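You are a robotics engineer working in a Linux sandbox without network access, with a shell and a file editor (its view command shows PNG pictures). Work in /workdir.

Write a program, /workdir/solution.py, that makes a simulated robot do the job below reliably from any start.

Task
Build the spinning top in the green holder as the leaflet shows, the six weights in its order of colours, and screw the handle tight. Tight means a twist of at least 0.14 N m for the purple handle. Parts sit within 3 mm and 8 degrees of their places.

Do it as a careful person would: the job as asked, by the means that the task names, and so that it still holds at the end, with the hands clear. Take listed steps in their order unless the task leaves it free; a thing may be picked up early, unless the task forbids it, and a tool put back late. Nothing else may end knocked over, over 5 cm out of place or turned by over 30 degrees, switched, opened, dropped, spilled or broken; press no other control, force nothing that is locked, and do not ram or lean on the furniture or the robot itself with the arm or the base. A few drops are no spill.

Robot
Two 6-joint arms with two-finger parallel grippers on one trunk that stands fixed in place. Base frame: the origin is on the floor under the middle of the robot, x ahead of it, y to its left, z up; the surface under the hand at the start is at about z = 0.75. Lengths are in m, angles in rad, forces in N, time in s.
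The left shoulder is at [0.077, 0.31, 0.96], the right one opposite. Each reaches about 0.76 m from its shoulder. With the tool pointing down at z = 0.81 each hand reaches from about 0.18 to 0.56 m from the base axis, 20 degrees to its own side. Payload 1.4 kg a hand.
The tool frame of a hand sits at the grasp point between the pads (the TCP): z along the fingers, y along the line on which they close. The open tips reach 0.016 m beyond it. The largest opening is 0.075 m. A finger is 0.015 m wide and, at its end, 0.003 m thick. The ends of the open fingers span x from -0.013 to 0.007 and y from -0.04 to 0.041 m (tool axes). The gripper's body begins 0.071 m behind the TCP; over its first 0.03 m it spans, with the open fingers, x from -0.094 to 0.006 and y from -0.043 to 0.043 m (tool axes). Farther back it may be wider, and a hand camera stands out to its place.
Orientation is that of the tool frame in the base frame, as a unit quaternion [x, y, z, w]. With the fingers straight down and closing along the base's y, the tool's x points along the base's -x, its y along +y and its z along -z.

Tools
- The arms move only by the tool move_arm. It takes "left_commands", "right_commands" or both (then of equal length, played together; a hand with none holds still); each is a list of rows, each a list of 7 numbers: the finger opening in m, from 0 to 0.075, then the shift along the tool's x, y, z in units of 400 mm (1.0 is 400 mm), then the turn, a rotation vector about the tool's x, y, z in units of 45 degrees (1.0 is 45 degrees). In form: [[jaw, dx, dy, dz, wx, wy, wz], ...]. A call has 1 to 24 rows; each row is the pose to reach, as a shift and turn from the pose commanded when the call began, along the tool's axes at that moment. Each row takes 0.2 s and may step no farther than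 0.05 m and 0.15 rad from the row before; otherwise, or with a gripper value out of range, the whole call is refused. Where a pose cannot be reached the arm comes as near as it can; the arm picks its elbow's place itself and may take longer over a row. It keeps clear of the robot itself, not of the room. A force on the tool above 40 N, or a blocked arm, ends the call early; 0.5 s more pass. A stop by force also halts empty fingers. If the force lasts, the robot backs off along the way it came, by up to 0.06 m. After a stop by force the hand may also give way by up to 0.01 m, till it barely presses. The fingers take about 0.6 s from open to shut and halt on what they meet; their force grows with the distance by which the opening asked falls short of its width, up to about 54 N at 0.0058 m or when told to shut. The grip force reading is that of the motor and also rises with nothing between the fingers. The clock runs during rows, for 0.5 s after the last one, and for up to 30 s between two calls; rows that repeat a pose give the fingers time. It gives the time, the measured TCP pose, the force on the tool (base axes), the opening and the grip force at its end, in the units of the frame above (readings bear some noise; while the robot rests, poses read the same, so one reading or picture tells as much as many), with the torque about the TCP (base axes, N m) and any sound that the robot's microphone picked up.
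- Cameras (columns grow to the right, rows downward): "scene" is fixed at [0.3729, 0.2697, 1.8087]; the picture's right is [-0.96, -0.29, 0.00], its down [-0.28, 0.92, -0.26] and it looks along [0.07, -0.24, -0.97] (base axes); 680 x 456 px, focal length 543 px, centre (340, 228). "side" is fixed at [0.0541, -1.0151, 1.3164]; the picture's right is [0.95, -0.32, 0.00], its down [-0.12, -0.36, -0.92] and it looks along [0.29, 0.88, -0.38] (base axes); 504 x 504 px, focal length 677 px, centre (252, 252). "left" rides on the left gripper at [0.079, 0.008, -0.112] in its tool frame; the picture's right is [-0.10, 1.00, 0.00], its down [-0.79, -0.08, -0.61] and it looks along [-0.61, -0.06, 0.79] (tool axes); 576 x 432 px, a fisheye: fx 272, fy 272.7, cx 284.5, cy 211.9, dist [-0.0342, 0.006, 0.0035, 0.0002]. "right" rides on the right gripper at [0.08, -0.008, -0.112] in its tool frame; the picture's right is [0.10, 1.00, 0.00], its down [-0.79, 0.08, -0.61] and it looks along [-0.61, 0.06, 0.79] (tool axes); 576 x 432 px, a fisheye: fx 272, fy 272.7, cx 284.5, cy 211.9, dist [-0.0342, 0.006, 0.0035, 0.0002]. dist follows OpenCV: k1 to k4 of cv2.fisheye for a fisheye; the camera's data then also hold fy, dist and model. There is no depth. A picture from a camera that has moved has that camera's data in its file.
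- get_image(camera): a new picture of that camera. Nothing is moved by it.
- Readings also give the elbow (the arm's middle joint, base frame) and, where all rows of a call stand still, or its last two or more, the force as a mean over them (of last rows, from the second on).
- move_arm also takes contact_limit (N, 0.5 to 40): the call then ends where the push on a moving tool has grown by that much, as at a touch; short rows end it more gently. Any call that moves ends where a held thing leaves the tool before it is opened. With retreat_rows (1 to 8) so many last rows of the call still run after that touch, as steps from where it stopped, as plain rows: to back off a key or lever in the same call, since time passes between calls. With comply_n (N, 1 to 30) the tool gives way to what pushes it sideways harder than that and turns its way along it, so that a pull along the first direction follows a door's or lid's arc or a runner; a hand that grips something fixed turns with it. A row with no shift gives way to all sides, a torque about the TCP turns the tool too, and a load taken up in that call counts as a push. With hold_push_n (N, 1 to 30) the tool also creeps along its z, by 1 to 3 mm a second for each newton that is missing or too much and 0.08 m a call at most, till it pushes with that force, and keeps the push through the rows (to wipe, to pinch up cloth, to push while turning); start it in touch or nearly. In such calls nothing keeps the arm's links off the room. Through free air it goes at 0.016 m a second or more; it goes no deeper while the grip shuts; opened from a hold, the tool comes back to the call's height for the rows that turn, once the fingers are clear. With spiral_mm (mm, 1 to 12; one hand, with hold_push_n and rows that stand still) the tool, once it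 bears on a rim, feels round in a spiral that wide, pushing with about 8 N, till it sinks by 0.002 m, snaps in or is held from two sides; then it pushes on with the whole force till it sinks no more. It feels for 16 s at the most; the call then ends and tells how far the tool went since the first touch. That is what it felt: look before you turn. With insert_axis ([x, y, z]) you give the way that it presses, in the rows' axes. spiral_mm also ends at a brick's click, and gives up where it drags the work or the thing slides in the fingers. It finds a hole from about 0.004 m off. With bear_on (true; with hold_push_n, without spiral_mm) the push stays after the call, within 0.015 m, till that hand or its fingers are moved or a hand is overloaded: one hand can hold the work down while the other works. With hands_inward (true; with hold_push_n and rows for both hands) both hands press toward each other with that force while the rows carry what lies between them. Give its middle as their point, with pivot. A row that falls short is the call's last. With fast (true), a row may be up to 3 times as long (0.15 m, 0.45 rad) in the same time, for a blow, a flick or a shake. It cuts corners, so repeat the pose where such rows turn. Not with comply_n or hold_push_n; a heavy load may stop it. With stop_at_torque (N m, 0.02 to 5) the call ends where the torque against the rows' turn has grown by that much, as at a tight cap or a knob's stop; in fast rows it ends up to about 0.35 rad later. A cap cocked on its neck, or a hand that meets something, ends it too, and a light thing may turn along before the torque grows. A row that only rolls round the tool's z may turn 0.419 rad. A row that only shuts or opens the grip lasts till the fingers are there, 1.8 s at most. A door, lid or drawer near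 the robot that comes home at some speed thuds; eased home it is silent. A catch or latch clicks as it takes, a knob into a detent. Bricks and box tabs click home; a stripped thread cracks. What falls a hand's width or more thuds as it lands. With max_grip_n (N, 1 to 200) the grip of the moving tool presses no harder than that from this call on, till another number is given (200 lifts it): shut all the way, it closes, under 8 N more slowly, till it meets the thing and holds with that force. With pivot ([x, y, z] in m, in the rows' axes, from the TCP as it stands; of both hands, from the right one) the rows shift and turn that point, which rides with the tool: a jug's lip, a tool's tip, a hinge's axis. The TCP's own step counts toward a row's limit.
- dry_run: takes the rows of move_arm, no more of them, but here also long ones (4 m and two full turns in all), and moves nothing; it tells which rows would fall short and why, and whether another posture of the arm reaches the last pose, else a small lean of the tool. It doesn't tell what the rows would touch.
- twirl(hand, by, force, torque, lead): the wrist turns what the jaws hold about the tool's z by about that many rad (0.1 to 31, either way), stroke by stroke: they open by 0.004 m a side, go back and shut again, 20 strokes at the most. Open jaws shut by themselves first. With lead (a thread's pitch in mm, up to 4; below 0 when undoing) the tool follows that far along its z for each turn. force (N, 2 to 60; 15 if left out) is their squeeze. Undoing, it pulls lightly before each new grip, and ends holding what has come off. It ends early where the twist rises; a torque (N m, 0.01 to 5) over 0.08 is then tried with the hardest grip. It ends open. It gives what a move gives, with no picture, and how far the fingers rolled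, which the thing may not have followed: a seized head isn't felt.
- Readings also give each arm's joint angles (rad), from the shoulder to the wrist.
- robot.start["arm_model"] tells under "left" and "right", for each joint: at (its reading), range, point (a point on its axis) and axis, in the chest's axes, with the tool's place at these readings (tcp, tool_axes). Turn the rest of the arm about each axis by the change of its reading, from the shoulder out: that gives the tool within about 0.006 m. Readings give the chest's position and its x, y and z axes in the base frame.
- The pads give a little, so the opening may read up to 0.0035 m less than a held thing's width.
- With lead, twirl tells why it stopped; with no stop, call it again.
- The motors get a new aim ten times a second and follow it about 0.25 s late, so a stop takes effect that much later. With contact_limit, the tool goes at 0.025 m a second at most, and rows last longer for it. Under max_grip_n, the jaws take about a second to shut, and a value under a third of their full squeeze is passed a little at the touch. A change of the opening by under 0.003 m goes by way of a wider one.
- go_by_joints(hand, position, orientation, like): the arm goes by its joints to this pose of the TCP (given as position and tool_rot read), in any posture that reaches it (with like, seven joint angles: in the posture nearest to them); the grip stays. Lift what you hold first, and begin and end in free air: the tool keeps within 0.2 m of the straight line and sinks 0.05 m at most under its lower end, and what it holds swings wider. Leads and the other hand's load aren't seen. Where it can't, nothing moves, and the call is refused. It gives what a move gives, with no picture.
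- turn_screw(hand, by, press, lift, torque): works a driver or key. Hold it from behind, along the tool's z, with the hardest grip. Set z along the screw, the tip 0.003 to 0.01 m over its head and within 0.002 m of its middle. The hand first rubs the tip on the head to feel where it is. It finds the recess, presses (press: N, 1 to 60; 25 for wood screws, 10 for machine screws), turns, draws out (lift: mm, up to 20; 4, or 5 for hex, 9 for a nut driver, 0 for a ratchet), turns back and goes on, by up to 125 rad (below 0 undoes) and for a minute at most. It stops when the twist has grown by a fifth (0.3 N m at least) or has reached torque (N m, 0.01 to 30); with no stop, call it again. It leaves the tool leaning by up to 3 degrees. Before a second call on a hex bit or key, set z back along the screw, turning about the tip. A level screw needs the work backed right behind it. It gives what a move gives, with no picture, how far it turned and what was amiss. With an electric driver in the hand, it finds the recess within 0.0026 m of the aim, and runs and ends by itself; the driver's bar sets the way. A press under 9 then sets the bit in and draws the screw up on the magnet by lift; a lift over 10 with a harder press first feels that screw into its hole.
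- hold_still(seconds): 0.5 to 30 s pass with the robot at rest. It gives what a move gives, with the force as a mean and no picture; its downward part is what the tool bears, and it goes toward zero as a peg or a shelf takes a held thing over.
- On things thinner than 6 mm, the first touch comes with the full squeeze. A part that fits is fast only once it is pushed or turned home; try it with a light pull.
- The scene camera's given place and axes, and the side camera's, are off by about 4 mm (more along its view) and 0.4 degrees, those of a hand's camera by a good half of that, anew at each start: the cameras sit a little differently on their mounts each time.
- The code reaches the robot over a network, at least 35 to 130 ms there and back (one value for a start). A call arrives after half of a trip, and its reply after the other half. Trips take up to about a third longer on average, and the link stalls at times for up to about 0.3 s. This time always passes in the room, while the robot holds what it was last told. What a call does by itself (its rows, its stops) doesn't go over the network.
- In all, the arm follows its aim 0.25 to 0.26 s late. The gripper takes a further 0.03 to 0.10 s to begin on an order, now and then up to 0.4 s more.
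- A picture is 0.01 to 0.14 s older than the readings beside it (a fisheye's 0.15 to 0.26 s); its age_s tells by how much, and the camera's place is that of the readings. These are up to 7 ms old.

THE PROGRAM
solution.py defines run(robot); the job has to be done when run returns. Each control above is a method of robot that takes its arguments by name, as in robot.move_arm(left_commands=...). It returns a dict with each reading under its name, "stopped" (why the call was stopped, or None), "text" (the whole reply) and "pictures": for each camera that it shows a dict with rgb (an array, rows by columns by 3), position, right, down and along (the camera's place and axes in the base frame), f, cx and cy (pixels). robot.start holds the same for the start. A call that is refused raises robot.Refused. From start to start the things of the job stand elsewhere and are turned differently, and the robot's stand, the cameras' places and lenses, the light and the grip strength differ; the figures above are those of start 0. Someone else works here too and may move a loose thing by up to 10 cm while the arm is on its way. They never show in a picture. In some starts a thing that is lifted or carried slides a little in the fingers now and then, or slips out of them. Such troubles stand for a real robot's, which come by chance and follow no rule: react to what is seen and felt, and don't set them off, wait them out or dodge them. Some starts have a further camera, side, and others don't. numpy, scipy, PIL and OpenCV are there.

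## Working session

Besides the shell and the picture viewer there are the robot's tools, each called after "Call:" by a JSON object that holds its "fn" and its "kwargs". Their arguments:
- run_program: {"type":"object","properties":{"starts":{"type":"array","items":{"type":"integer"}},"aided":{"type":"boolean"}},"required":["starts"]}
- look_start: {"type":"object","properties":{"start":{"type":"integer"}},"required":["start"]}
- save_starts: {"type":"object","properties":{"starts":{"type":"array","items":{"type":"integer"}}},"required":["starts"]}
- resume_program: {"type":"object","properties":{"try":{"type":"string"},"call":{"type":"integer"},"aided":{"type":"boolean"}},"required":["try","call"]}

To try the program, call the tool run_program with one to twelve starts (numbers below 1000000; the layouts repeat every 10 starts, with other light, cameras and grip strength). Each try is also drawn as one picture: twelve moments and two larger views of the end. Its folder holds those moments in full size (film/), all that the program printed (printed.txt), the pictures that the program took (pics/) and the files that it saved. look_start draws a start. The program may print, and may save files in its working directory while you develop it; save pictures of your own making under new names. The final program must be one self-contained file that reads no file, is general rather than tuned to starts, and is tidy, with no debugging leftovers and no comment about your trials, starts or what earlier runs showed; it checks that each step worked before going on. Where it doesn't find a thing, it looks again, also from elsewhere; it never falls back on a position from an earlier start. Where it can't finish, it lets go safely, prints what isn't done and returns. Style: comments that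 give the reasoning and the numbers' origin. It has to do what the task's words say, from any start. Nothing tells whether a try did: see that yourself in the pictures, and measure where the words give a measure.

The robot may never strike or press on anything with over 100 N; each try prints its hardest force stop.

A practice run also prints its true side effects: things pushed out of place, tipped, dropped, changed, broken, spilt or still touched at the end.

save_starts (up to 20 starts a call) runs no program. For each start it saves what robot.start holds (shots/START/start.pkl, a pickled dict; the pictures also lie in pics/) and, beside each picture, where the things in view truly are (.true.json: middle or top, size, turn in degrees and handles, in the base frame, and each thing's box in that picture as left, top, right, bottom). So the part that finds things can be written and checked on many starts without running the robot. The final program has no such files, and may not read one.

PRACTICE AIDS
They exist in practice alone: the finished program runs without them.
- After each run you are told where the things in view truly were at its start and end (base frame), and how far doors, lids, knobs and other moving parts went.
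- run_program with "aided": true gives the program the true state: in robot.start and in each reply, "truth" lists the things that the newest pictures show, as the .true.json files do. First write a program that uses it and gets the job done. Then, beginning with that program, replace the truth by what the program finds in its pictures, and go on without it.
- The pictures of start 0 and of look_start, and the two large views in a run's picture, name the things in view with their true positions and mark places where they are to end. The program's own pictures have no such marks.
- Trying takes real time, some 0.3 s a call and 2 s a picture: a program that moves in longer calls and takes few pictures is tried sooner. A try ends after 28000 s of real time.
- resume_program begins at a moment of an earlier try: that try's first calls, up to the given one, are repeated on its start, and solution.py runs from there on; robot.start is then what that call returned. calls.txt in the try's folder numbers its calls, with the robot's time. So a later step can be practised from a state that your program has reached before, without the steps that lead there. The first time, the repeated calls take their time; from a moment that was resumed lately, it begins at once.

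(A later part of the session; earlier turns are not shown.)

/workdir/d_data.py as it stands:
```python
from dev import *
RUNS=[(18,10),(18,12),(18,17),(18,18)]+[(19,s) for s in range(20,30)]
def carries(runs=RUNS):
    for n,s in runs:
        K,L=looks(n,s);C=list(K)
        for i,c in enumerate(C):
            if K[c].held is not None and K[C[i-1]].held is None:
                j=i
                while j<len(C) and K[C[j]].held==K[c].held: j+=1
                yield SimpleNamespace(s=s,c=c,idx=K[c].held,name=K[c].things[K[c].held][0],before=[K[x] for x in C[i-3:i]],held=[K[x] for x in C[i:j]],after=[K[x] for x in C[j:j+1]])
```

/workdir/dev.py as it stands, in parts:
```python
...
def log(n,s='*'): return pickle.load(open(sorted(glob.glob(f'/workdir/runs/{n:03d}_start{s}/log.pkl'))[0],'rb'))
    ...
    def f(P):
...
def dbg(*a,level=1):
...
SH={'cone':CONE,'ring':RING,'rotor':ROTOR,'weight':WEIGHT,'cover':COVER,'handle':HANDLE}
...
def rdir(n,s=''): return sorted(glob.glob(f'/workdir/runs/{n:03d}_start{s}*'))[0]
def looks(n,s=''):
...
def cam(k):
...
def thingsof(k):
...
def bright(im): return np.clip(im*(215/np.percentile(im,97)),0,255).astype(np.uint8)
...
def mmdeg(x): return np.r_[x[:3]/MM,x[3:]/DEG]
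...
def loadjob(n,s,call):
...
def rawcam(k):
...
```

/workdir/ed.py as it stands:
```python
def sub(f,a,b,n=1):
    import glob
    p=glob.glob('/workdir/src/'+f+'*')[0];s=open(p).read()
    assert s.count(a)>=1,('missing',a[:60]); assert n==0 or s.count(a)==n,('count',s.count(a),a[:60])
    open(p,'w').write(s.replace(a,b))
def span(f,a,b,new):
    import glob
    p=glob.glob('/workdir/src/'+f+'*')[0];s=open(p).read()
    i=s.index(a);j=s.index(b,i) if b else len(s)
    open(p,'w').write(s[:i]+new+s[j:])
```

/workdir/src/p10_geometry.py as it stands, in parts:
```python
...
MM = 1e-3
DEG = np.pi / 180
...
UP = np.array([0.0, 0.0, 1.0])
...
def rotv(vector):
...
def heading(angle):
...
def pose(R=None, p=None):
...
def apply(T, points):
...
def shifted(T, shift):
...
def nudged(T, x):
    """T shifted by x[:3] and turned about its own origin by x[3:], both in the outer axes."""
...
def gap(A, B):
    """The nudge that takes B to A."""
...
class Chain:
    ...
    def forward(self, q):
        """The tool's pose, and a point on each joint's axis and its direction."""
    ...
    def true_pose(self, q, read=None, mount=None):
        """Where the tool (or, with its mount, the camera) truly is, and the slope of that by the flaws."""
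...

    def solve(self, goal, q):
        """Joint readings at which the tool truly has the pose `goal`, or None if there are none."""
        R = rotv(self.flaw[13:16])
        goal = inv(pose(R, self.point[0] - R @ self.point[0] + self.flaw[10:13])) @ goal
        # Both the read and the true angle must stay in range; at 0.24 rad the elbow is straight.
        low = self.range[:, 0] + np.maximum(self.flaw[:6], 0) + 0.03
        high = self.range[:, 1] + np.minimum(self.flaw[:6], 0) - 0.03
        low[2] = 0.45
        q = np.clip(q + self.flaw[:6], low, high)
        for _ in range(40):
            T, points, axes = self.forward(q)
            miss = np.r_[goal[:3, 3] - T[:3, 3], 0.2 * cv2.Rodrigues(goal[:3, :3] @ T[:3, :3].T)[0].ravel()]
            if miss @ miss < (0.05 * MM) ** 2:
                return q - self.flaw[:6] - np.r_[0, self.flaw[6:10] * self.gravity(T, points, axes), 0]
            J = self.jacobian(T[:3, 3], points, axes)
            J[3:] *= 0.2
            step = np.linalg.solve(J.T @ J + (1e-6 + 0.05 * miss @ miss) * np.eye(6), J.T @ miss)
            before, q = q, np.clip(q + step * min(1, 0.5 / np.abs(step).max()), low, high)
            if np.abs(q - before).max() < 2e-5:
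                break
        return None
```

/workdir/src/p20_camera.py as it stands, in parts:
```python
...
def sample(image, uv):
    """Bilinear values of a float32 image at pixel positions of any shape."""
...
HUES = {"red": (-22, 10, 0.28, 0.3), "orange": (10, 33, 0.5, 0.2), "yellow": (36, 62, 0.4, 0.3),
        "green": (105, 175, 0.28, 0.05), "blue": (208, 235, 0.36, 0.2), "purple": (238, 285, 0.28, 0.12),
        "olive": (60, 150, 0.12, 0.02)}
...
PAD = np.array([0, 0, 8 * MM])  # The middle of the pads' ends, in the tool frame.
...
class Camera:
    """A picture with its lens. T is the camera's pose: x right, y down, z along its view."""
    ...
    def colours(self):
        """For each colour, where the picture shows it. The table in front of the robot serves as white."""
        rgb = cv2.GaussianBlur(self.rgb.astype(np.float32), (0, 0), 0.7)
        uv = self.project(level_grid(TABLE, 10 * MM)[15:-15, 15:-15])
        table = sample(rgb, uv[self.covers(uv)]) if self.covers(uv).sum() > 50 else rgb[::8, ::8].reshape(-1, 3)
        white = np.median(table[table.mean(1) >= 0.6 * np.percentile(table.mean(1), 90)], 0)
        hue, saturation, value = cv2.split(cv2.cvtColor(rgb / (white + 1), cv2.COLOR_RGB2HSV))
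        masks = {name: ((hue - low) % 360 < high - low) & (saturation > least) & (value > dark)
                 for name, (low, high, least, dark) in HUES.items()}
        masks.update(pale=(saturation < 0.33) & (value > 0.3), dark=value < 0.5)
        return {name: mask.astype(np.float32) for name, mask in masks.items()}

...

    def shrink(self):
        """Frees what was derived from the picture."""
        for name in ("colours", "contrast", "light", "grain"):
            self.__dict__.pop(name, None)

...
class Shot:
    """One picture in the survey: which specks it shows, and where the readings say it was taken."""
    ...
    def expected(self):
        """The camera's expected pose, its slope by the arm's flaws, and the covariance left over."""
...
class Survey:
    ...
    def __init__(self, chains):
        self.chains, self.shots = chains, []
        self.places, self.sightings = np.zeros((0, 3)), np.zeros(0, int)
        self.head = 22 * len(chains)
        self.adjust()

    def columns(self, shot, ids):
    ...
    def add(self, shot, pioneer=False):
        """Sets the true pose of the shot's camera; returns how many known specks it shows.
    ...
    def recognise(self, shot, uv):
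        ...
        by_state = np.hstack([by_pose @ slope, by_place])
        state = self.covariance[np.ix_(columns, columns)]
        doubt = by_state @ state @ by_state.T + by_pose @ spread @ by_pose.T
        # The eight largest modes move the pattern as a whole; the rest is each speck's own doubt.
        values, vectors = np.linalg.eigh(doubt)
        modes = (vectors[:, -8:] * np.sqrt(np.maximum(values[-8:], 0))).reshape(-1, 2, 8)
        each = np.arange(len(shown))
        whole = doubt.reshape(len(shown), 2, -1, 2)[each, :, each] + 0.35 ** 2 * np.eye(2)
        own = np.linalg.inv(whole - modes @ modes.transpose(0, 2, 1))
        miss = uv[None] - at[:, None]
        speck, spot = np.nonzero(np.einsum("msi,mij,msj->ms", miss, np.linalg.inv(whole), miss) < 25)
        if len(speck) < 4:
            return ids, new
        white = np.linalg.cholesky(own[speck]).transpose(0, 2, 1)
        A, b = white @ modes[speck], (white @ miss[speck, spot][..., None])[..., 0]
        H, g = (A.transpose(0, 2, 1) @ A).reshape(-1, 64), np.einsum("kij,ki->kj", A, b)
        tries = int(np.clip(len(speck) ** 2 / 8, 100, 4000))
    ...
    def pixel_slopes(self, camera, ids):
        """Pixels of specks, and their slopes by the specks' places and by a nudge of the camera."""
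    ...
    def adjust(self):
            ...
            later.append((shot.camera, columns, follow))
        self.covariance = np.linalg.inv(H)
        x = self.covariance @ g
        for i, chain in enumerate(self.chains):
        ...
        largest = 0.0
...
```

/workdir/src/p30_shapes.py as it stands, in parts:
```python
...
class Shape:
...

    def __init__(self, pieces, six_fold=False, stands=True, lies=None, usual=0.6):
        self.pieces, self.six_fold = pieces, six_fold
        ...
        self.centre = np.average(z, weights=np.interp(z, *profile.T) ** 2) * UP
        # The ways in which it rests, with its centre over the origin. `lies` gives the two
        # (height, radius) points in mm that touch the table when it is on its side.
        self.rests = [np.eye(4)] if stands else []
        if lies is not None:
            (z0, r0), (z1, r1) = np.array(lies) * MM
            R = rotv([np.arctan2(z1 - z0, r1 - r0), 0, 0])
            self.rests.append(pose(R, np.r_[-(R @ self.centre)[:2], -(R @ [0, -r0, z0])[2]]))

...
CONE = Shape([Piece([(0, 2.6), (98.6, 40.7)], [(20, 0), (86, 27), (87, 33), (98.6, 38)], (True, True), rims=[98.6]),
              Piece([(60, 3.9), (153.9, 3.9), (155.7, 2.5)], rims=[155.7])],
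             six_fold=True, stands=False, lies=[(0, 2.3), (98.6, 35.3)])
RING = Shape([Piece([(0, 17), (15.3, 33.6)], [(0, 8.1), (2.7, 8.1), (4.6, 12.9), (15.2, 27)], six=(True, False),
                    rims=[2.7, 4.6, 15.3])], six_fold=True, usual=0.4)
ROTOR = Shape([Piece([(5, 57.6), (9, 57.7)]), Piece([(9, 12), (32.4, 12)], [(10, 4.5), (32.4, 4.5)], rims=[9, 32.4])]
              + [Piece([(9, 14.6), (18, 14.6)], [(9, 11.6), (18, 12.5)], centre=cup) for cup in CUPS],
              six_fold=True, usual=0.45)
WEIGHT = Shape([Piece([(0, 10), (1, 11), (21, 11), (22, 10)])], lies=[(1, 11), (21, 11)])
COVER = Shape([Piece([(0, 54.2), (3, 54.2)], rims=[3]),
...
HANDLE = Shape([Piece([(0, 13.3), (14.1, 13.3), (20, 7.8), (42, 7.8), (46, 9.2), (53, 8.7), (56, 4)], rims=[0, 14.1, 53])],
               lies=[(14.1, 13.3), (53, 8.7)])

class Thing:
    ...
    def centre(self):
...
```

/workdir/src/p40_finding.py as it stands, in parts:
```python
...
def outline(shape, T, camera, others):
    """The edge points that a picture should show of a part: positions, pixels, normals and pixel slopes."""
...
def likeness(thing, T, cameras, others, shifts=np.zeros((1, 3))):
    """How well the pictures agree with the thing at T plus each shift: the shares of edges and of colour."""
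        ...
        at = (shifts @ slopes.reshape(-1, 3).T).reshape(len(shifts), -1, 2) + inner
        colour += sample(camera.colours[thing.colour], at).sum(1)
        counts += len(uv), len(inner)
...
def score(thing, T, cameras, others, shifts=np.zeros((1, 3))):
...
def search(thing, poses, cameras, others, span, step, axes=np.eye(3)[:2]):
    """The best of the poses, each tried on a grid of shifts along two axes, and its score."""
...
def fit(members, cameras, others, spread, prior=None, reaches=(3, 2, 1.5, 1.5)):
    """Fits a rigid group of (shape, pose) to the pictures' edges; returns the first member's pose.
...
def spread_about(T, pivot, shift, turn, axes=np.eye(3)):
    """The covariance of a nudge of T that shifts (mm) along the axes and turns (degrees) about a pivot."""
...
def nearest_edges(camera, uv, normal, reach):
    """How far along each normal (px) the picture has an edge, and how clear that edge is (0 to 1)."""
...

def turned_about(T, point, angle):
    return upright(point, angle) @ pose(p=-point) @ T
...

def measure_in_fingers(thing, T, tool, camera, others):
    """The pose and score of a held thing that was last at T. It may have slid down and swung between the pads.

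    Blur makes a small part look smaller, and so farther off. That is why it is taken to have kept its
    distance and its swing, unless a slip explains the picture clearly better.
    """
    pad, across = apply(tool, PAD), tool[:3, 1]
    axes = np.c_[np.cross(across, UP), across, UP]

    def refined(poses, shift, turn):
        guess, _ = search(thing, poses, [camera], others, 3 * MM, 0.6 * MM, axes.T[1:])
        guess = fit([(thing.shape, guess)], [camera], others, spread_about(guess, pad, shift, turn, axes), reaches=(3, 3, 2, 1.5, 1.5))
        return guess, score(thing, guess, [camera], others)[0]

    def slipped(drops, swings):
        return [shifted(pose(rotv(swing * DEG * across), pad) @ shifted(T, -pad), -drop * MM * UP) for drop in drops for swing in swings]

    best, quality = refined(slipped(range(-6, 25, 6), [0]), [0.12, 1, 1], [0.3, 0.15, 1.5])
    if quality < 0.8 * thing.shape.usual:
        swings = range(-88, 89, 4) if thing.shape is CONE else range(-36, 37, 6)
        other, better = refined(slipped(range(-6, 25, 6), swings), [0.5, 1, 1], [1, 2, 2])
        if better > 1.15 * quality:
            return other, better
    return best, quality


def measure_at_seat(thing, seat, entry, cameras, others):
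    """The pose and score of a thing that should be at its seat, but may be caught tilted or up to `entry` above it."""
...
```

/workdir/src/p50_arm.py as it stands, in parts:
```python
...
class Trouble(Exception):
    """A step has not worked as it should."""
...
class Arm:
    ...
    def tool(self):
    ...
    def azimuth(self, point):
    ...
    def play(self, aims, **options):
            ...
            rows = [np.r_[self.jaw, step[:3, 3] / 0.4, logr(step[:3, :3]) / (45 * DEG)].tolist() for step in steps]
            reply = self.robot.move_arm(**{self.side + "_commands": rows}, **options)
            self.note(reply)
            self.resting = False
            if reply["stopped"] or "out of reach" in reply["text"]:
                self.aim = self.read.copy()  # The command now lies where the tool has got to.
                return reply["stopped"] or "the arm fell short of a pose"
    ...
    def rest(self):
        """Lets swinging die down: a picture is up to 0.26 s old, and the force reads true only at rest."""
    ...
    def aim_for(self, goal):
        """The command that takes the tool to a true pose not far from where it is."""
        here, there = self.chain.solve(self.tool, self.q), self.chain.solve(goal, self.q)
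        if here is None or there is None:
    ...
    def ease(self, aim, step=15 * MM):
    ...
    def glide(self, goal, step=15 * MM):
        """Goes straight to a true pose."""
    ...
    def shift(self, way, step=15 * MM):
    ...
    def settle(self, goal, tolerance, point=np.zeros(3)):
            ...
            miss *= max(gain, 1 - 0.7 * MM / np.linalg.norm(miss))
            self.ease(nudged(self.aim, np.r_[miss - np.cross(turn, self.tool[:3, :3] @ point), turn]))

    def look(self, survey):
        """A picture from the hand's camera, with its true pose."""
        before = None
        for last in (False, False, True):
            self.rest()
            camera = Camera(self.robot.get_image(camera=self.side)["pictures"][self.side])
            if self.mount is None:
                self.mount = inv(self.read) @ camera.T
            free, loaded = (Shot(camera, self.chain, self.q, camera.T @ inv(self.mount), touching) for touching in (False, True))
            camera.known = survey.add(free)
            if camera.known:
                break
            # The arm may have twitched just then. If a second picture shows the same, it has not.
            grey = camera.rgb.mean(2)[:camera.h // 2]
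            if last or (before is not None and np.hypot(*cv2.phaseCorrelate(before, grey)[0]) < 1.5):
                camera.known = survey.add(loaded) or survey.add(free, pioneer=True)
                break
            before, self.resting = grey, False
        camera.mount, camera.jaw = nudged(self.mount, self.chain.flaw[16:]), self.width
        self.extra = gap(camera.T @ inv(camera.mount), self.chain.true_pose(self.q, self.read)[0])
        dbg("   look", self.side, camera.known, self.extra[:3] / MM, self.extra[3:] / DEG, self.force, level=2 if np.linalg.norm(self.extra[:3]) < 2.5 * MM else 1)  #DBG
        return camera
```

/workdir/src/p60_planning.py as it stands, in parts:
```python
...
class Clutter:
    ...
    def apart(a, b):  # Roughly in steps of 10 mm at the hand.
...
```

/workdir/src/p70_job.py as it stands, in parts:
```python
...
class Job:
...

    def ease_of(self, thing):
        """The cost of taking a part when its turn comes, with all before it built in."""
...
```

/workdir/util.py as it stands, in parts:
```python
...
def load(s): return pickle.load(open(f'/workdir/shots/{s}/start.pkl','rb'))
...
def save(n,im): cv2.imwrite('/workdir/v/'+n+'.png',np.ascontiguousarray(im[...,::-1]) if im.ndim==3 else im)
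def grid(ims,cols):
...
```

```bash
cd /workdir && cat > d1.py <<'E'
from d_data import *
for n,s in RUNS:
    cps=sorted(int(f.split('cp')[-1][:-4]) for f in glob.glob(rdir(n,s)+'/cp*.pkl'))
    job=loadjob(n,s,cps[-1]);S=job.survey
    for arm in job.arms:
        out=[]
        for sh in S.shots:
            if sh.chain is not arm.chain: continue
            ok=S.sightings[sh.ids]>3
            if ok.sum()<6: continue
            T0=sh.expected()[0]
            for it in range(3):
                at,_,J=S.pixel_slopes(sh.camera,sh.ids[ok]);m=(sh.uv[ok]-at).ravel();w=1/(1+(m/.6)**2)
                sh.camera.T=nudged(sh.camera.T,np.linalg.solve(J.T@(J*w[:,None])+np.diag([400]*3+[40]*3),J.T@(w*m)))
            g=gap(sh.camera.T,T0);h=heading(arm.azimuth(T0[:3,3]))
            rd_=(sh.read[:3,3]-arm.chain.forward(sh.q)[0][:3,3])
            out.append((sh.q[2],g[:3]@h/MM,g[2]/MM,rd_@h/MM,rd_[2]/MM))
        out=np.array(sorted(out));print(s,arm.side[0],'o4 %.1f'%(arm.chain.flaw[3]/DEG),' | '.join('%.2f: %.1f %.1f (%.1f %.1f)'%tuple(r) for r in out[[0,1,len(out)//2,-1]]))
K,L=looks(19,25);k=K[234];arm=loadjob(19,25,228).arms[1]
print(k.read[:3,3],arm.chain.forward(k.q)[0][:3,3],(rawcam(k).T@inv(arm.mount))[:3,3],k.tool[:3,3],arm.chain.range.T)
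E
python d1.py
```

```text
10 l o4 0.4 0.91: 0.1 -0.3 (0.5 0.3) | 0.93: -0.1 -0.0 (-0.4 0.6) | 1.50: -0.3 0.1 (-0.5 0.3) | 1.97: -0.2 -0.3 (0.4 0.1)
10 r o4 3.1 0.99: -0.4 0.0 (0.3 0.2) | 1.03: 0.1 0.1 (0.1 0.6) | 1.15: 0.2 0.1 (-0.2 0.3) | 1.67: 0.2 0.4 (-0.3 0.1)
12 l o4 -2.3 0.76: 0.1 0.4 (0.1 0.6) | 0.79: -0.1 0.4 (0.1 1.0) | 1.09: 0.2 0.2 (-0.2 0.3) | 2.21: -0.8 -0.5 (-0.1 0.8)
12 r o4 -3.9 0.39: -2.0 1.8 (-0.0 0.3) | 0.51: -1.7 -0.8 (0.1 0.2) | 1.09: 0.5 0.6 (0.1 0.8) | 2.38: -0.1 -0.1 (-0.1 0.0)
17 l o4 -1.6 0.61: 0.5 0.4 (0.1 -0.0) | 0.76: 0.2 -0.9 (0.3 0.5) | 1.40: -0.0 -0.1 (0.4 0.3) | 2.46: 0.1 0.2 (-0.4 0.1)
17 r o4 4.4 0.77: -1.2 -0.3 (0.3 -0.3) | 0.80: 0.1 -0.2 (0.0 -0.2) | 1.26: 0.0 0.1 (0.6 -0.1) | 2.39: 0.1 0.4 (0.7 0.5)
18 l o4 4.2 0.87: 0.1 -0.5 (0.4 0.2) | 0.97: -0.2 0.2 (0.5 -0.0) | 1.44: -0.1 -0.0 (0.4 -0.4) | 2.69: -0.1 -0.1 (-1.4 0.1)
18 r o4 -3.2 0.74: -0.4 -0.4 (-0.8 -0.7) | 0.75: -0.2 -0.2 (0.6 0.0) | 1.15: 0.1 0.4 (-1.1 -0.3) | 1.56: -0.1 -0.3 (-0.2 0.2)
20 l o4 0.5 0.86: -0.2 -0.1 (0.1 0.0) | 0.90: 0.3 0.1 (-0.0 0.1) | 1.49: -0.3 -0.1 (0.8 0.2) | 1.96: 0.1 -0.1 (-0.4 -0.2)
20 r o4 2.7 0.98: -0.4 -0.1 (0.4 0.5) | 1.02: -0.1 0.1 (0.2 0.8) | 1.29: -0.2 0.1 (-0.3 -0.5) | 2.03: 0.0 0.5 (0.6 0.0)
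21 l o4 -3.7 0.85: 0.2 0.2 (-0.0 0.3) | 0.89: -0.5 0.4 (-0.1 -0.3) | 1.27: 0.2 0.3 (-0.6 -0.2) | 1.68: -0.3 0.4 (-0.3 0.2)
21 r o4 3.7 0.98: -0.2 0.1 (0.4 0.1) | 1.05: 0.1 -0.2 (-0.1 0.6) | 1.17: -0.1 -0.1 (-0.3 0.3) | 1.68: 0.1 -0.3 (-0.3 -0.4)
22 l o4 -2.1 0.75: -0.2 0.5 (0.7 -0.4) | 0.79: 0.0 -0.5 (0.2 -0.8) | 1.04: -0.4 -1.0 (0.8 0.4) | 2.23: -0.6 -0.4 (1.0 -0.1)
22 r o4 -4.0 0.53: -2.7 -0.3 (0.4 -0.5) | 0.59: -1.1 0.4 (0.3 -0.6) | 1.12: -0.2 -0.4 (-0.4 -0.6) | 2.37: 0.3 0.3 (0.0 -0.3)
23 l o4 -2.9 0.81: -0.3 2.3 (0.8 -0.1) | 0.84: -0.3 1.7 (1.0 1.2) | 1.36: 0.4 0.2 (0.9 0.1) | 2.15: -0.4 -0.5 (0.4 0.4)
23 r o4 3.3 0.84: -0.2 -1.1 (0.1 0.5) | 0.94: 0.2 0.2 (0.0 -0.4) | 1.12: 0.3 0.1 (0.4 -0.0) | 1.67: -0.4 -0.2 (-0.0 0.3)
24 l o4 -2.4 0.79: -0.0 0.3 (0.1 0.5) | 0.83: -0.0 0.4 (-0.4 -0.6) | 1.35: -0.5 0.1 (0.2 0.3) | 1.86: -0.0 -0.1 (0.4 0.6)
24 r o4 0.5 0.70: -0.0 -0.3 (0.0 0.3) | 0.77: 0.2 0.7 (0.3 0.6) | 1.32: -0.1 -0.9 (-0.4 0.4) | 2.40: 0.1 0.4 (0.1 0.3)
25 l o4 -2.5 0.74: -0.3 -0.2 (0.1 0.0) | 0.82: -0.2 0.3 (0.5 0.1) | 1.35: -0.4 0.1 (-0.6 -0.0) | 2.04: 0.2 1.8 (0.3 -0.4)
25 r o4 -5.8 0.75: -1.4 0.0 (0.0 -0.1) | 0.91: -0.1 -0.5 (0.3 -0.1) | 1.28: 0.9 0.1 (0.1 0.1) | 2.03: 0.4 0.1 (0.5 0.4)
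26 l o4 0.8 0.69: 0.2 0.1 (0.2 -0.0) | 0.70: 0.0 -0.3 (-0.9 -0.9) | 1.40: -0.0 0.0 (0.1 -0.5) | 2.55: 0.3 0.2 (0.6 0.4)
26 r o4 -3.2 0.72: -0.4 -0.2 (0.1 -0.1) | 0.81: -0.1 0.1 (-0.1 -0.3) | 1.06: 0.3 -0.2 (-0.5 0.4) | 1.99: -0.1 0.6 (-0.0 0.3)
27 l o4 -1.5 0.64: 0.2 -0.2 (-0.1 -0.6) | 0.69: 0.1 0.1 (0.2 -0.3) | 1.28: 0.0 1.2 (0.2 -0.8) | 1.72: -0.0 0.0 (0.4 -0.4)
27 r o4 4.3 1.02: -0.9 -0.8 (-0.4 -0.1) | 1.10: 0.1 0.6 (0.1 -0.1) | 1.38: 0.1 0.3 (0.3 0.2) | 2.15: -0.1 0.2 (0.6 0.6)
28 l o4 4.3 0.72: -0.1 -0.2 (-0.5 -0.2) | 0.79: -0.4 -0.6 (-1.0 -0.6) | 1.89: 0.2 -0.5 (-0.1 0.8) | 2.73: -0.7 -0.5 (-0.7 0.1)
28 r o4 -3.2 0.82: -0.4 0.2 (0.2 0.4) | 0.89: -0.2 -0.0 (0.1 1.4) | 1.34: -0.2 -0.3 (-0.4 0.1) | 1.74: -0.1 -0.0 (0.1 0.8)
29 l o4 3.7 0.90: 0.1 -0.1 (-0.1 -0.2) | 0.99: -0.5 -0.8 (-0.1 -0.1) | 1.28: 0.2 0.1 (0.1 0.2) | 2.28: 0.0 0.1 (0.2 0.4)
29 r o4 0.7 0.79: 0.0 0.3 (0.0 -0.2) | 0.81: 0.3 -0.3 (-0.1 0.0) | 1.09: -0.4 -0.4 (-0.0 0.1) | 1.67: 0.1 -0.4 (0.2 -0.1)
[ 0.684  -0.0817  0.8255] [ 0.6839 -0.0823  0.825 ] [ 0.6841 -0.0818  0.8256] [ 0.6772 -0.0748  0.8368] [[-2.5831 -1.5359  0.0349 -1.5359  0.0349 -2.0595]
 [ 3.0194  2.0595  3.0543  1.5359  3.1067  2.0595]]
```

```bash
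cd /workdir && cat > d1.py <<'E'
from d_data import *
K,L=looks(19,25);k=K[234];th=thingsof(k);ims=[]
F=sorted(glob.glob('runs/019_start25/pics/*right.png'))[-2:];print(F)
for f in F:
    k.file=f;cm=cam(k);im=bright(cm.rgb);print(json.load(open(f[:-4]+'.json')))
    for t in th:
        for u in outline(t.shape,t.T,cm,[])[1]:cv2.circle(im,(int(u[0]),int(u[1])),0,(255,0,255),-1)
    ims.append(up(im[:200],2))
save('a',grid(ims,1))
E
python d1.py && echo ok
```

```text
['runs/019_start25/pics/265_right.png', 'runs/019_start25/pics/267_right.png']
{'position': [0.5598, -0.1328, 0.8535], 'right': [-0.3928, 0.917, -0.0703], 'down': [0.1089, 0.1224, 0.9865], 'along': [0.9132, 0.3798, -0.148], 'f': 272.0, 'cx': 284.5, 'cy': 211.9, 'fy': 272.7, 'dist': [-0.0342, 0.006, 0.0035, 0.0002], 'model': 'fisheye', 'age_s': 0.213}
{'position': [0.5591, -0.1331, 0.852], 'right': [-0.3934, 0.9167, -0.07], 'down': [0.1129, 0.1237, 0.9858], 'along': [0.9124, 0.38, -0.1521], 'f': 272.0, 'cx': 284.5, 'cy': 211.9, 'fy': 272.7, 'dist': [-0.0342, 0.006, 0.0035, 0.0002], 'model': 'fisheye', 'age_s': 0.24}
ok
```

View /workdir/v/a.png

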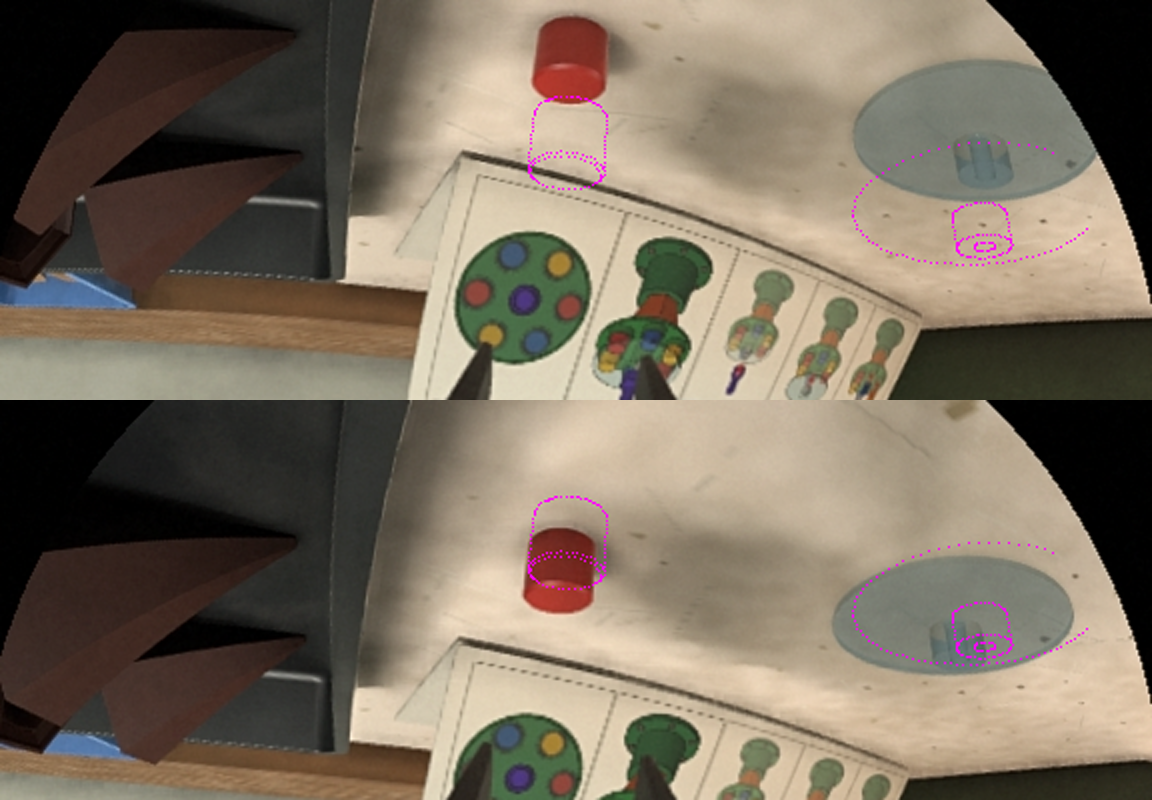

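```bash
cd /workdir; cat > d1.py <<'E'
from d_data import *
X=[];Y=[]
for k in carries():
    if 'cone' in k.name or k.s in (20,21): continue
    sh=SH[k.name.split()[1]];x=[];y=[]
    n=18 if k.s<20 else 19
    cps=sorted(int(f.split('cp')[-1][:-4]) for f in glob.glob(rdir(n,k.s)+'/cp*.pkl'));job=loadjob(n,k.s,cps[-1])
    for b in k.held[1:3]:
        ch=job.arms[b.side=='right'].chain;m=apply(k.held[0].hold,sh.middle)
        p=apply(ch.true_pose(b.q,b.read)[0],m);tr=[t['centre'] for t in b.truth if t['name']==k.name]
        x.append(apply(b.tool,m)-p);y.append(min(tr,key=lambda t:np.linalg.norm(p-t))-p)
    if len(x)==2:X.append(x[1]-x[0]);Y.append(y[1]-y[0])
X=np.array(X)/MM;Y=np.array(Y)/MM;print(len(X),'sd extra',X.std(0),'sd err',Y.std(0),'after',(Y-X).std(0),'slope',(X*Y).sum(0)/(X*X).sum(0))
E
python d1.py
```

```text
93 sd extra [0.4947 0.6593 0.3011] sd err [0.7234 0.9051 0.4974] after [0.4516 0.4723 0.4255] slope [1.1464 1.1892 0.9131]
```

```bash
cd /workdir && python - <<'E'
from ed import *
# ---- chain: margins
sub('p10','''    def solve(self, goal, q):
        """Joint readings at which the tool truly has the pose `goal`, or None if there are none."""''','''    def solve(self, goal, q, spare=0.04):
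        """Joint readings at which the tool truly has the pose `goal`, or None if there are none with that much to spare."""''')
sub('p10','''        # Both the read and the true angle must stay in range; at 0.24 rad the elbow is straight.
        low = self.range[:, 0] + np.maximum(self.flaw[:6], 0) + 0.03
        high = self.range[:, 1] + np.minimum(self.flaw[:6], 0) - 0.03
        low[2] = 0.45
''','''        # Both the read and the true angle must stay in range.
        low = self.range[:, 0] + np.maximum(self.flaw[:6], 0) + spare
        high = self.range[:, 1] + np.minimum(self.flaw[:6], 0) - spare
        low[2] = 0.48 + 3 * spare  # At 0.24 rad the elbow is straight; near there the arm shakes and the force reads wild.
''')
# ---- survey: gauge
sub('p20','''        self.head = 22 * len(chains)
''','''        self.head = 22 * len(chains)
        self.pinned = False  # Once things have been measured in it, the map must not drift as a whole.
''')
sub('p20','''        self.covariance = np.linalg.inv(H)
''','''        if self.pinned:
            share = (self.sightings / self.sightings.sum())[:, None]
            around = np.cross(UP, self.places - (share * self.places).sum(0)) / 0.2
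            drift = np.array([(share * way)[:, :2].ravel() for way in (*np.eye(3)[:2], around)]) / (0.05 * MM)
            H[self.head:, self.head:] += drift.T @ drift
        self.covariance = np.linalg.inv(H)
''')
sub('p20','np.linalg.inv(','inv(',0)
sub('p40','np.linalg.inv(','inv(',0)
sub('p20','''    def shrink(self):''','''    def same_as(self, other):
        """Whether another picture shows the same, but for grain and brightness."""
        a, b = (np.log(cv2.GaussianBlur(each.rgb[:self.h // 2].mean(2), (0, 0), 1.5) + 20) for each in (self, other))
        return (np.abs(a - b - np.median(a - b)) > 0.15).mean() < 0.005

    def shrink(self):''')
# ---- arm
sub('p50','''            reply = self.robot.move_arm(**{self.side + "_commands": rows}, **options)
''','''            try:
                reply = self.robot.move_arm(**{self.side + "_commands": rows}, **options)
            except self.robot.Refused as refusal:
                raise Trouble(f"a move was refused: {refusal}") from refusal
''')
span('p50','        here, there = self.chain.solve(self.tool','    def ease','''        here, there = (self.chain.solve(T, self.q, 0) for T in (self.tool, goal))
        if there is None:
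            raise Trouble("a pose is out of reach")
        return nudged(self.aim, gap(self.chain.forward(there)[0], self.chain.forward(self.q if here is None else here)[0]))

''')
sub('p50','''            self.ease(nudged(self.aim, np.r_[miss - np.cross(turn, self.tool[:3, :3] @ point), turn]))''','''            self.glide(nudged(self.tool, np.r_[miss - np.cross(turn, self.tool[:3, :3] @ point), turn]))''')
span('p50','        before = None\n','        camera.mount, camera.jaw','''        before = None
        for _ in range(6):
            self.rest()
            camera = Camera(self.robot.get_image(camera=self.side)["pictures"][self.side])
            if self.mount is None:
                self.mount = inv(self.read) @ camera.T
            free, loaded = (Shot(camera, self.chain, self.q, camera.T @ inv(self.mount), touching) for touching in (False, True))
            camera.known = survey.add(free)
            if camera.known:
                break
            # The arm may have twitched just then. If a second picture shows the same, it has not.
            if before and camera.same_as(before):
                camera.known = survey.add(loaded) or survey.add(free, pioneer=True)
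                break
            if before:  # A new aim ends the trembling.
                dbg("  TREMBLE", self.q)  #DBG
                self.shift(1.5 * MM * (UP - heading(self.azimuth(self.tool[:3, 3]))))
            before, self.resting = None if before else camera, False
        else:
            raise Trouble("the hand does not come to rest")
''')
# ---- finding
span('p40','def measure_in_fingers','def measure_at_seat','''def measure_in_fingers(thing, T, tool, camera, others):
    """The pose and score of a held thing that was last at T.

    It may have slid down and swung between the pads, but that is believed only if it explains the picture far better.
    """
    pad, across = apply(tool, PAD), tool[:3, 1]
    axes = np.c_[np.cross(across, UP), across, UP]

    def refined(poses, shift, turn):
        guess, _ = search(thing, poses, [camera], others, 3 * MM, 0.6 * MM, axes.T[1:])
        guess = fit([(thing.shape, guess)], [camera], others, spread_about(guess, pad, shift, turn, axes), reaches=(3, 3, 2, 1.5, 1.5))
        return guess, score(thing, guess, [camera], others)[0]

    def slipped(swings):
        return [shifted(pose(rotv(swing * DEG * across), pad) @ shifted(T, -pad), -drop * MM * UP)
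                for drop in range(-6, 25, 6) for swing in swings]

    best, quality = refined([T], [0.7, 1, 1], [0.7, 0.8, 1.5])
    for swings in ([0], range(-88, 89, 4) if thing.shape is CONE else range(-40, 41, 5)):
        if quality < 0.8 * thing.shape.usual:
            other, better = refined(slipped(swings), 1.5, 2)
            if better > max(1.3 * quality, 0.65 * thing.shape.usual):
                best, quality = other, better
    return best, quality


''')
sub('p30','six_fold=True, usual=0.4)','six_fold=True, usual=0.45)')
sub('p30','''              six_fold=True, usual=0.45)''','''              six_fold=True, usual=0.55)''')
# several ways of lying
sub('p30','lies=None, usual','lies=(), usual')
sub('p30','''        # The ways in which it rests, with its centre over the origin. `lies` gives the two
        # (height, radius) points in mm that touch the table when it is on its side.''','''        # The ways in which it rests, with its centre over the origin. For each way of lying,
        # `lies` gives the two (height, radius) points in mm that touch the table.''')
sub('p30','''        if lies is not None:
            (z0, r0), (z1, r1) = np.array(lies) * MM
''','''        for (z0, r0), (z1, r1) in np.array(lies) * MM:
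''')
sub('p30','lies=[(0, 2.3), (98.6, 35.3)]','lies=[[(0, 2.3), (98.6, 35.3)]]')
sub('p30','lies=[(1, 11), (21, 11)]','lies=[[(1, 11), (21, 11)], [(0, 10), (1, 11)]]')
sub('p30','lies=[(14.1, 13.3), (53, 8.7)]','lies=[[(14.1, 13.3), (53, 8.7)]], usual=0.55')
E
cat > d1.py <<'E'
from d_data import *
from collections import defaultdict
K,L=looks(19,25);k=K[234];F=sorted(glob.glob('runs/019_start25/pics/*right.png'))[-2:]
def rc(f): k.file=f;return rawcam(k)
print(rc(F[0]).same_as(rc(F[1])))
for s,c in ((28,588),(28,593),(26,74),(26,388),(22,97),(29,6),(24,6)):
    K,L=looks(19,s);F=sorted(glob.glob(f'runs/019_start{s}/pics/*.png'));i=F.index(K[c].file[9:]);print(rc(F[i]).same_as(rc(F[i-1])),end=' ')
a=rc(F[i]);b=rc(F[i]);b.rgb=np.roll(b.rgb,1,0);print('1px',a.same_as(b));b.rgb=np.roll(b.rgb,1,0);print('2px',a.same_as(b))
R=defaultdict(list);rng=np.random.default_rng(0)
for k in carries():
    th=thingsof(k.before[-1]);t=th[k.idx];oth=[x for x in th if x is not t]
    if t.centre[2]>.8: continue
    T=fit([(t.shape,t.T)],[cam(b) for b in k.before[1:2]],oth,spread_about(t.T,t.centre,[3,3,0],[0,0,3]),reaches=(4,3,2,1.5,1.5))
    old=k.held[0].things[k.idx][1];hold=k.held[0].hold@inv(old)@T
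    for i,b in enumerate(k.held[:3]):
        th=thingsof(b);t=th[k.idx];oth=[x for x in th if x is not t];c=cam(b)
        T=b.tool@hold;pad,across=apply(b.tool,PAD),b.tool[:3,1];axes=np.c_[np.cross(across,UP),across,UP]
        G,q=measure_in_fingers(t,T,b.tool,c,oth)
        d=(apply(G,t.shape.centre)-apply(T,t.shape.centre))@axes/MM;r=gap(G,T)[3:]@axes/DEG
        if np.abs(d).max()>2.5 or abs(r[1])>3 or q<.75*t.shape.usual: print(k.s,b.call,k.name,i,np.round(d,1),np.round(r,1),'%.2f'%q)
        hold=inv(b.tool)@G
        if i==1:
            for kind,sw in (('slide',0),('swing',rng.uniform(-30,30))):
                dz=rng.uniform(2,18)*MM
                P=pose(rotv(sw*DEG*across),pad)@shifted(G,dz*UP-pad)
                H,q2=measure_in_fingers(t,P,b.tool,c,oth);e=mmdeg(gap(H,G))
                R[k.name.split()[1],kind].append('ok' if np.linalg.norm(e[:3])<1.5+2*(t.shape is CONE) and np.linalg.norm(e[3:5])<3 else 'low' if q2<.5*t.shape.usual else 'WRONG(%.0f,%.0f:%.1f,%.0f,%.2f/%.2f)'%(dz/MM,sw,np.linalg.norm(e[:3]),np.linalg.norm(e[3:5]),q2,q))
for n in sorted(R): print(n,R[n].count('ok'),[x for x in R[n] if x!='ok'])
E
time python d1.py
```

```text
False
True True False True True True True 1px False
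2px False
20 268 red weight 2 [-3.6  0.1  0.5] [-0.1  5.1  0. ] 0.71
21 100 white ring 1 [-0.3  0.8 -0.1] [-0.1 -0.3  0.1] 0.33
21 105 white ring 2 [-0.4  0.1 -0.2] [-0.5  0.4  0.3] 0.31
26 360 yellow weight 0 [ 0.2 -0.7 -2.5] [-0.  -0.2 -0.5] 0.59
26 398 red weight 2 [0.1 0.2 0. ] [-0.  -0.1 -0. ] 0.22
28 56 blue weight 0 [-0.1  2.5  0.5] [ 0.1 -0.2  0. ] 0.68
29 188 yellow weight 2 [ 0.1  0.  -0. ] [-0.3  0.  -0. ] 0.27
('cone', 'slide') 14 []
('cone', 'swing') 13 ['WRONG(10,5:5.9,3,0.52/0.66)']
('cover', 'slide') 6 []
('cover', 'swing') 4 ['WRONG(7,-9:10.0,25,0.37/0.49)', 'WRONG(10,-4:0.1,3,0.47/0.55)']
('handle', 'slide') 8 []
('handle', 'swing') 5 ['WRONG(4,16:4.9,14,0.46/0.68)', 'WRONG(4,15:4.0,8,0.59/0.58)', 'WRONG(7,10:1.1,5,0.52/0.53)']
('ring', 'slide') 14 ['WRONG(5,0:1.7,2,0.37/0.50)']
('ring', 'swing') 11 ['WRONG(17,-29:1.3,4,0.50/0.45)', 'WRONG(6,18:1.8,3,0.54/0.47)', 'WRONG(6,4:2.4,3,0.33/0.33)', 'WRONG(16,-29:1.6,4,0.53/0.50)']
('rotor', 'slide') 13 []
('rotor', 'swing') 13 []
('weight', 'slide') 56 ['WRONG(18,0:1.6,0,0.64/0.64)', 'WRONG(13,0:1.6,0,0.74/0.73)', 'WRONG(15,0:2.1,2,0.52/0.53)']
('weight', 'swing') 28 ['WRONG(18,7:1.2,5,0.61/0.62)', 'WRONG(12,29:0.4,3,0.60/0.62)', 'WRONG(4,11:3.0,10,0.50/0.47)', 'WRONG(7,13:1.8,9,0.56/0.59)', 'WRONG(9,-10:1.7,7,0.49/0.59)', 'WRONG(3,18:1.1,6,0.61/0.60)', 'WRONG(3,-6:1.6,6,0.54/0.53)', 'WRONG(13,5:1.0,5,0.54/0.55)', 'WRONG(17,22:6.6,16,0.55/0.61)', 'WRONG(16,-21:1.7,1,0.64/0.64)', 'WRONG(2,-28:1.3,6,0.58/0.57)', 'WRONG(17,15:1.6,9,0.56/0.58)', 'WRONG(3,-26:14.3,49,0.56/0.50)', 'WRONG(4,6:1.9,5,0.60/0.63)', 'WRONG(3,-6:0.9,3,0.51/0.61)', 'WRONG(15,19:0.8,7,0.59/0.54)', 'WRONG(13,9:0.8,6,0.59/0.60)', 'WRONG(5,-19:1.7,1,0.74/0.73)', 'WRONG(17,5:0.5,5,0.57/0.58)', 'WRONG(8,14:1.4,7,0.63/0.62)', 'WRONG(3,9:2.7,8,0.51/0.56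)', 'WRONG(3,-5:0.9,3,0.59/0.72)', 'WRONG(15,13:1.3,10,0.55/0.63)', 'WRONG(6,-11:1.0,5,0.60/0.53)', 'WRONG(11,-8:1.1,5,0.59/0.58)', 'WRONG(14,12:0.8,7,0.61/0.58)', 'WRONG(9,-26:9.5,49,0.58/0.56)', 'WRONG(4,-5:0.5,3,0.54/0.61)', 'WRONG(8,-9:1.7,7,0.51/0.71)', 'WRONG(11,15:3.6,16,0.52/0.71)', 'WRONG(12,13:2.5,10,0.45/0.53)']
real	2m32.335s
user	2m27.373s
sys	0m4.623s
```

```bash
cd /workdir && cat > d1.py <<'E'
from d_data import *
ims=[]
for s,c in ((26,398),(29,188),(21,100)):
    K,L=looks(19,s);k=K[c];th=thingsof(k);t=th[k.held];cm=cam(k)
    print(likeness(t,t.T,[cm],[x for x in th if x is not t]))
    ims.append(cm.rgb[:260]);m=cm.rgb[:260].copy();m[cm.colours[t.colour][:260]>0]=(255,0,255);ims.append(m)
save('a',grid(ims,2))
E
python d1.py && echo ok
```

```text
(array([0.4608]), array([0.3358]))
(array([0.2025]), array([0.4354]))
(array([0.3065]), array([0.9286]))
ok
```

View /workdir/v/a.png

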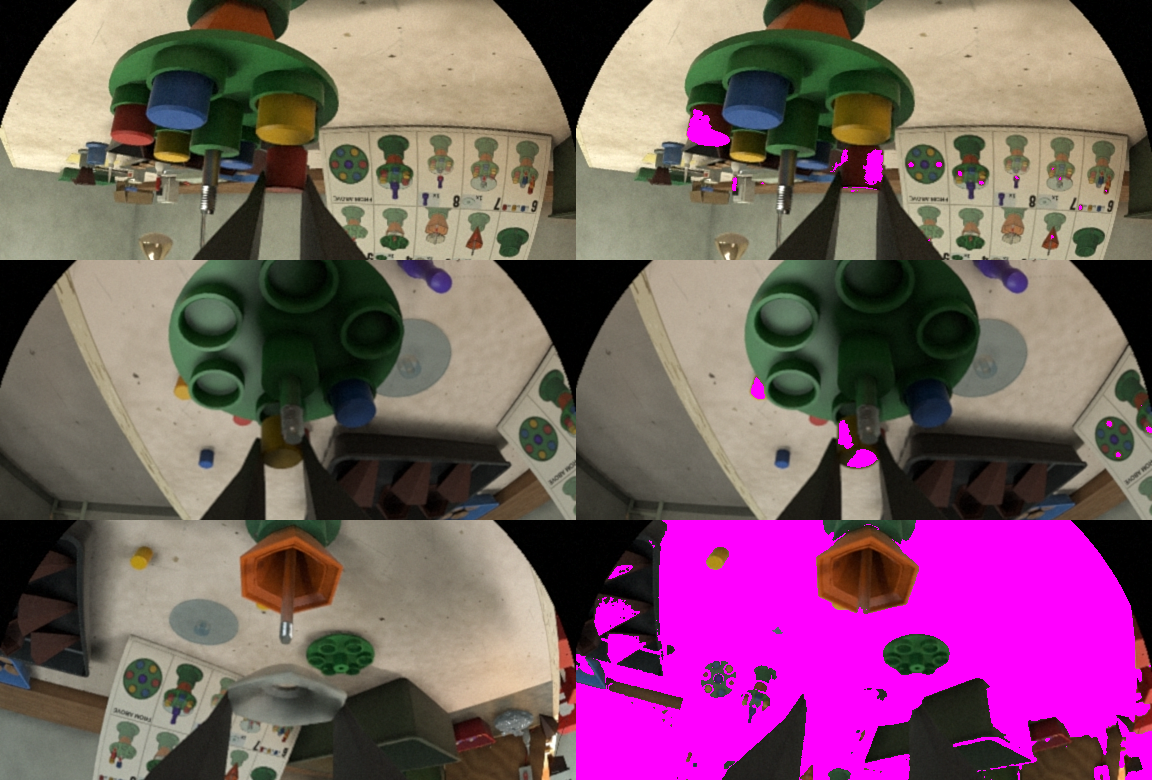

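```bash
cd /workdir && python - <<'E'
from ed import *
sub('p20','''        masks = {name: ((hue - low) % 360 < high - low) & (saturation > least) & (value > dark)
                 for name, (low, high, least, dark) in HUES.items()}
        masks.update(pale=(saturation < 0.33) & (value > 0.3), dark=value < 0.5)
''','''        masks = {"dark": value < 0.5, "pale or shaded": (saturation < 0.33) & (value > 0.2)}
        for name, (low, high, least, dark) in HUES.items():
            tinted = ((hue - low) % 360 < high - low) & (saturation > least)
            masks[name], masks[name + " or shaded"] = tinted & (value > dark), tinted & (value > dark / 3)
''')
sub('p40','colour += sample(camera.colours[thing.colour], at).sum(1)','colour += sample(camera.colours[thing.colour + " or shaded"], at).sum(1)')
sub('p40','''def turned_about(''','''def exactness(thing, T, cameras, others):
    """Like the score, but only edges within a pixel of their place count: it tells fitted poses apart."""
    hits = [[0.0] * 10]
    for camera in cameras:
        miss, trust = nearest_edges(camera, *outline(thing.shape, T, camera, others)[1:3], 1.5)
        hits.append(trust * np.exp(-(miss / 0.8) ** 2))
    return np.sqrt(np.concatenate(hits).mean() * score(thing, T, cameras, others)[0])


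def turned_about(''')
span('p40','    def refined(poses, shift, turn):\n        guess','def measure_at_seat','''    def guess(drops, swing):
        swung = pose(rotv(swing * DEG * across), pad) @ shifted(T, -pad)
        return search(thing, [shifted(swung, -drop * MM * UP) for drop in drops], [camera], others, 3 * MM, 0.6 * MM, axes.T[1:])

    def refined(start, shift, turn):
        fitted = fit([(thing.shape, start)], [camera], others, spread_about(start, pad, shift, turn, axes), reaches=(3, 3, 2, 1.5, 1.5))
        return fitted, exactness(thing, fitted, [camera], others)

    best, quality = refined(guess([0], 0)[0], [0.7, 1, 1], [0.7, 1.5, 1.5])
    if quality < thing.shape.usual or np.linalg.norm(apply(best - T, thing.shape.centre)) > 2.5 * MM:
        guesses = {swing: guess(range(-6, 25, 6), swing) for swing in (range(-88, 89, 4) if thing.shape is CONE else range(-35, 36, 5))}
        for swing in [0] + sorted(guesses, key=lambda swing: -guesses[swing][1])[:3]:
            other, better = refined(guesses[swing][0], 1.2, [0.7, 3, 2])
            better *= 0.82 if swing else 0.88
            if better > max(quality, 0.6 * thing.shape.usual):
                best, quality = other, better
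    return best, quality


''')
sub('p40','believed only if it explains the picture far better','believed only if it explains the picture clearly better')
E
cat > d_hand.py <<'E'
from d_data import *
from collections import defaultdict
from multiprocessing import Pool
def job(run):
  R=defaultdict(list);rng=np.random.default_rng(0);Q=defaultdict(list)
  for k in carries([run]):
    th=thingsof(k.before[-1]);t=th[k.idx];oth=[x for x in th if x is not t]
    if t.centre[2]>.8: continue
    T=fit([(t.shape,t.T)],[cam(b) for b in k.before[1:2]],oth,spread_about(t.T,t.centre,[3,3,0],[0,0,3]),reaches=(4,3,2,1.5,1.5))
    old=k.held[0].things[k.idx][1];hold=k.held[0].hold@inv(old)@T
    for i,b in enumerate(k.held[:3]):
        th=thingsof(b);t=th[k.idx];oth=[x for x in th if x is not t];c=cam(b)
        T=b.tool@hold;pad,across=apply(b.tool,PAD),b.tool[:3,1];axes=np.c_[np.cross(across,UP),across,UP]
        G,q=measure_in_fingers(t,T,b.tool,c,oth);Q[k.name.split()[1]].append(q)
        d=(apply(G,t.shape.centre)-apply(T,t.shape.centre))@axes/MM;r=gap(G,T)[3:]@axes/DEG
        if np.abs(d).max()>2.5 or abs(r[1])>2.5 or q<.4: print(k.s,b.call,k.name,i,np.round(d,1),np.round(r,1),'%.2f'%q)
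        hold=inv(b.tool)@G
        if i==1:
            for kind,sw in (('slide',0),('swing',rng.uniform(-30,30))):
                dz=rng.uniform(2,18)*MM
                P=pose(rotv(sw*DEG*across),pad)@shifted(G,dz*UP-pad)
                H,q2=measure_in_fingers(t,P,b.tool,c,oth);e=mmdeg(gap(H,G))
                R[k.name.split()[1],kind].append('ok' if np.linalg.norm(e[:3])<1.8+2*(t.shape is CONE) and np.linalg.norm(e[3:5])<4 else 'low' if q2<.5*t.shape.usual else '(%.0f,%.0f:%.1f,%.0f,%.2f/%.2f)'%(dz/MM,sw,np.linalg.norm(e[:3]),np.linalg.norm(e[3:5]),q2,q))
  return R,Q
R=defaultdict(list);Q=defaultdict(list)
for r,q in Pool(2).map(job,RUNS):
    for n in r:R[n]+=r[n]
    for n in q:Q[n]+=q[n]
for n in sorted(R): print(n,R[n].count('ok'),*[x for x in R[n] if x!='ok'])
for n in Q: print(n,np.round(np.percentile(Q[n],[0,10,50,90]),2))
E
time python d_hand.py
```

```text
12 115 white ring 0 [ 0.7  0.4 -0.1] [ 0.6 -0.2 -1. ] 0.37
26 360 yellow weight 0 [ 0.2 -0.7 -2.5] [-0.  -0.5 -0.4] 0.53
('cone', 'slide') 14
('cone', 'swing') 14
('cover', 'slide') 6
('cover', 'swing') 6
('handle', 'slide') 8
('handle', 'swing') 7 (7,13:1.1,6,0.48/0.58)
('ring', 'slide') 15
('ring', 'swing') 15
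('rotor', 'slide') 13
('rotor', 'swing') 13
('weight', 'slide') 58 (8,0:0.9,5,0.45/0.48)
('weight', 'swing') 49 (12,-23:0.8,6,0.44/0.54) (11,-19:8.4,49,0.46/0.62) (3,8:2.1,6,0.57/0.68) (11,-19:1.8,1,0.57/0.66) (2,-12:1.7,6,0.45/0.55) (4,11:1.2,6,0.58/0.70) (18,7:1.8,4,0.42/0.48) (11,-19:7.5,49,0.38/0.57) (2,-12:2.3,8,0.53/0.63) (3,8:2.2,7,0.56/0.66)
cone [0.58 0.61 0.63 0.67]
ring [0.36 0.41 0.49 0.54]
rotor [0.57 0.59 0.63 0.67]
weight [0.48 0.57 0.67 0.73]
handle [0.55 0.56 0.61 0.67]
cover [0.49 0.52 0.63 0.68]
real	2m34.174s
user	4m44.956s
sys	0m4.573s
```

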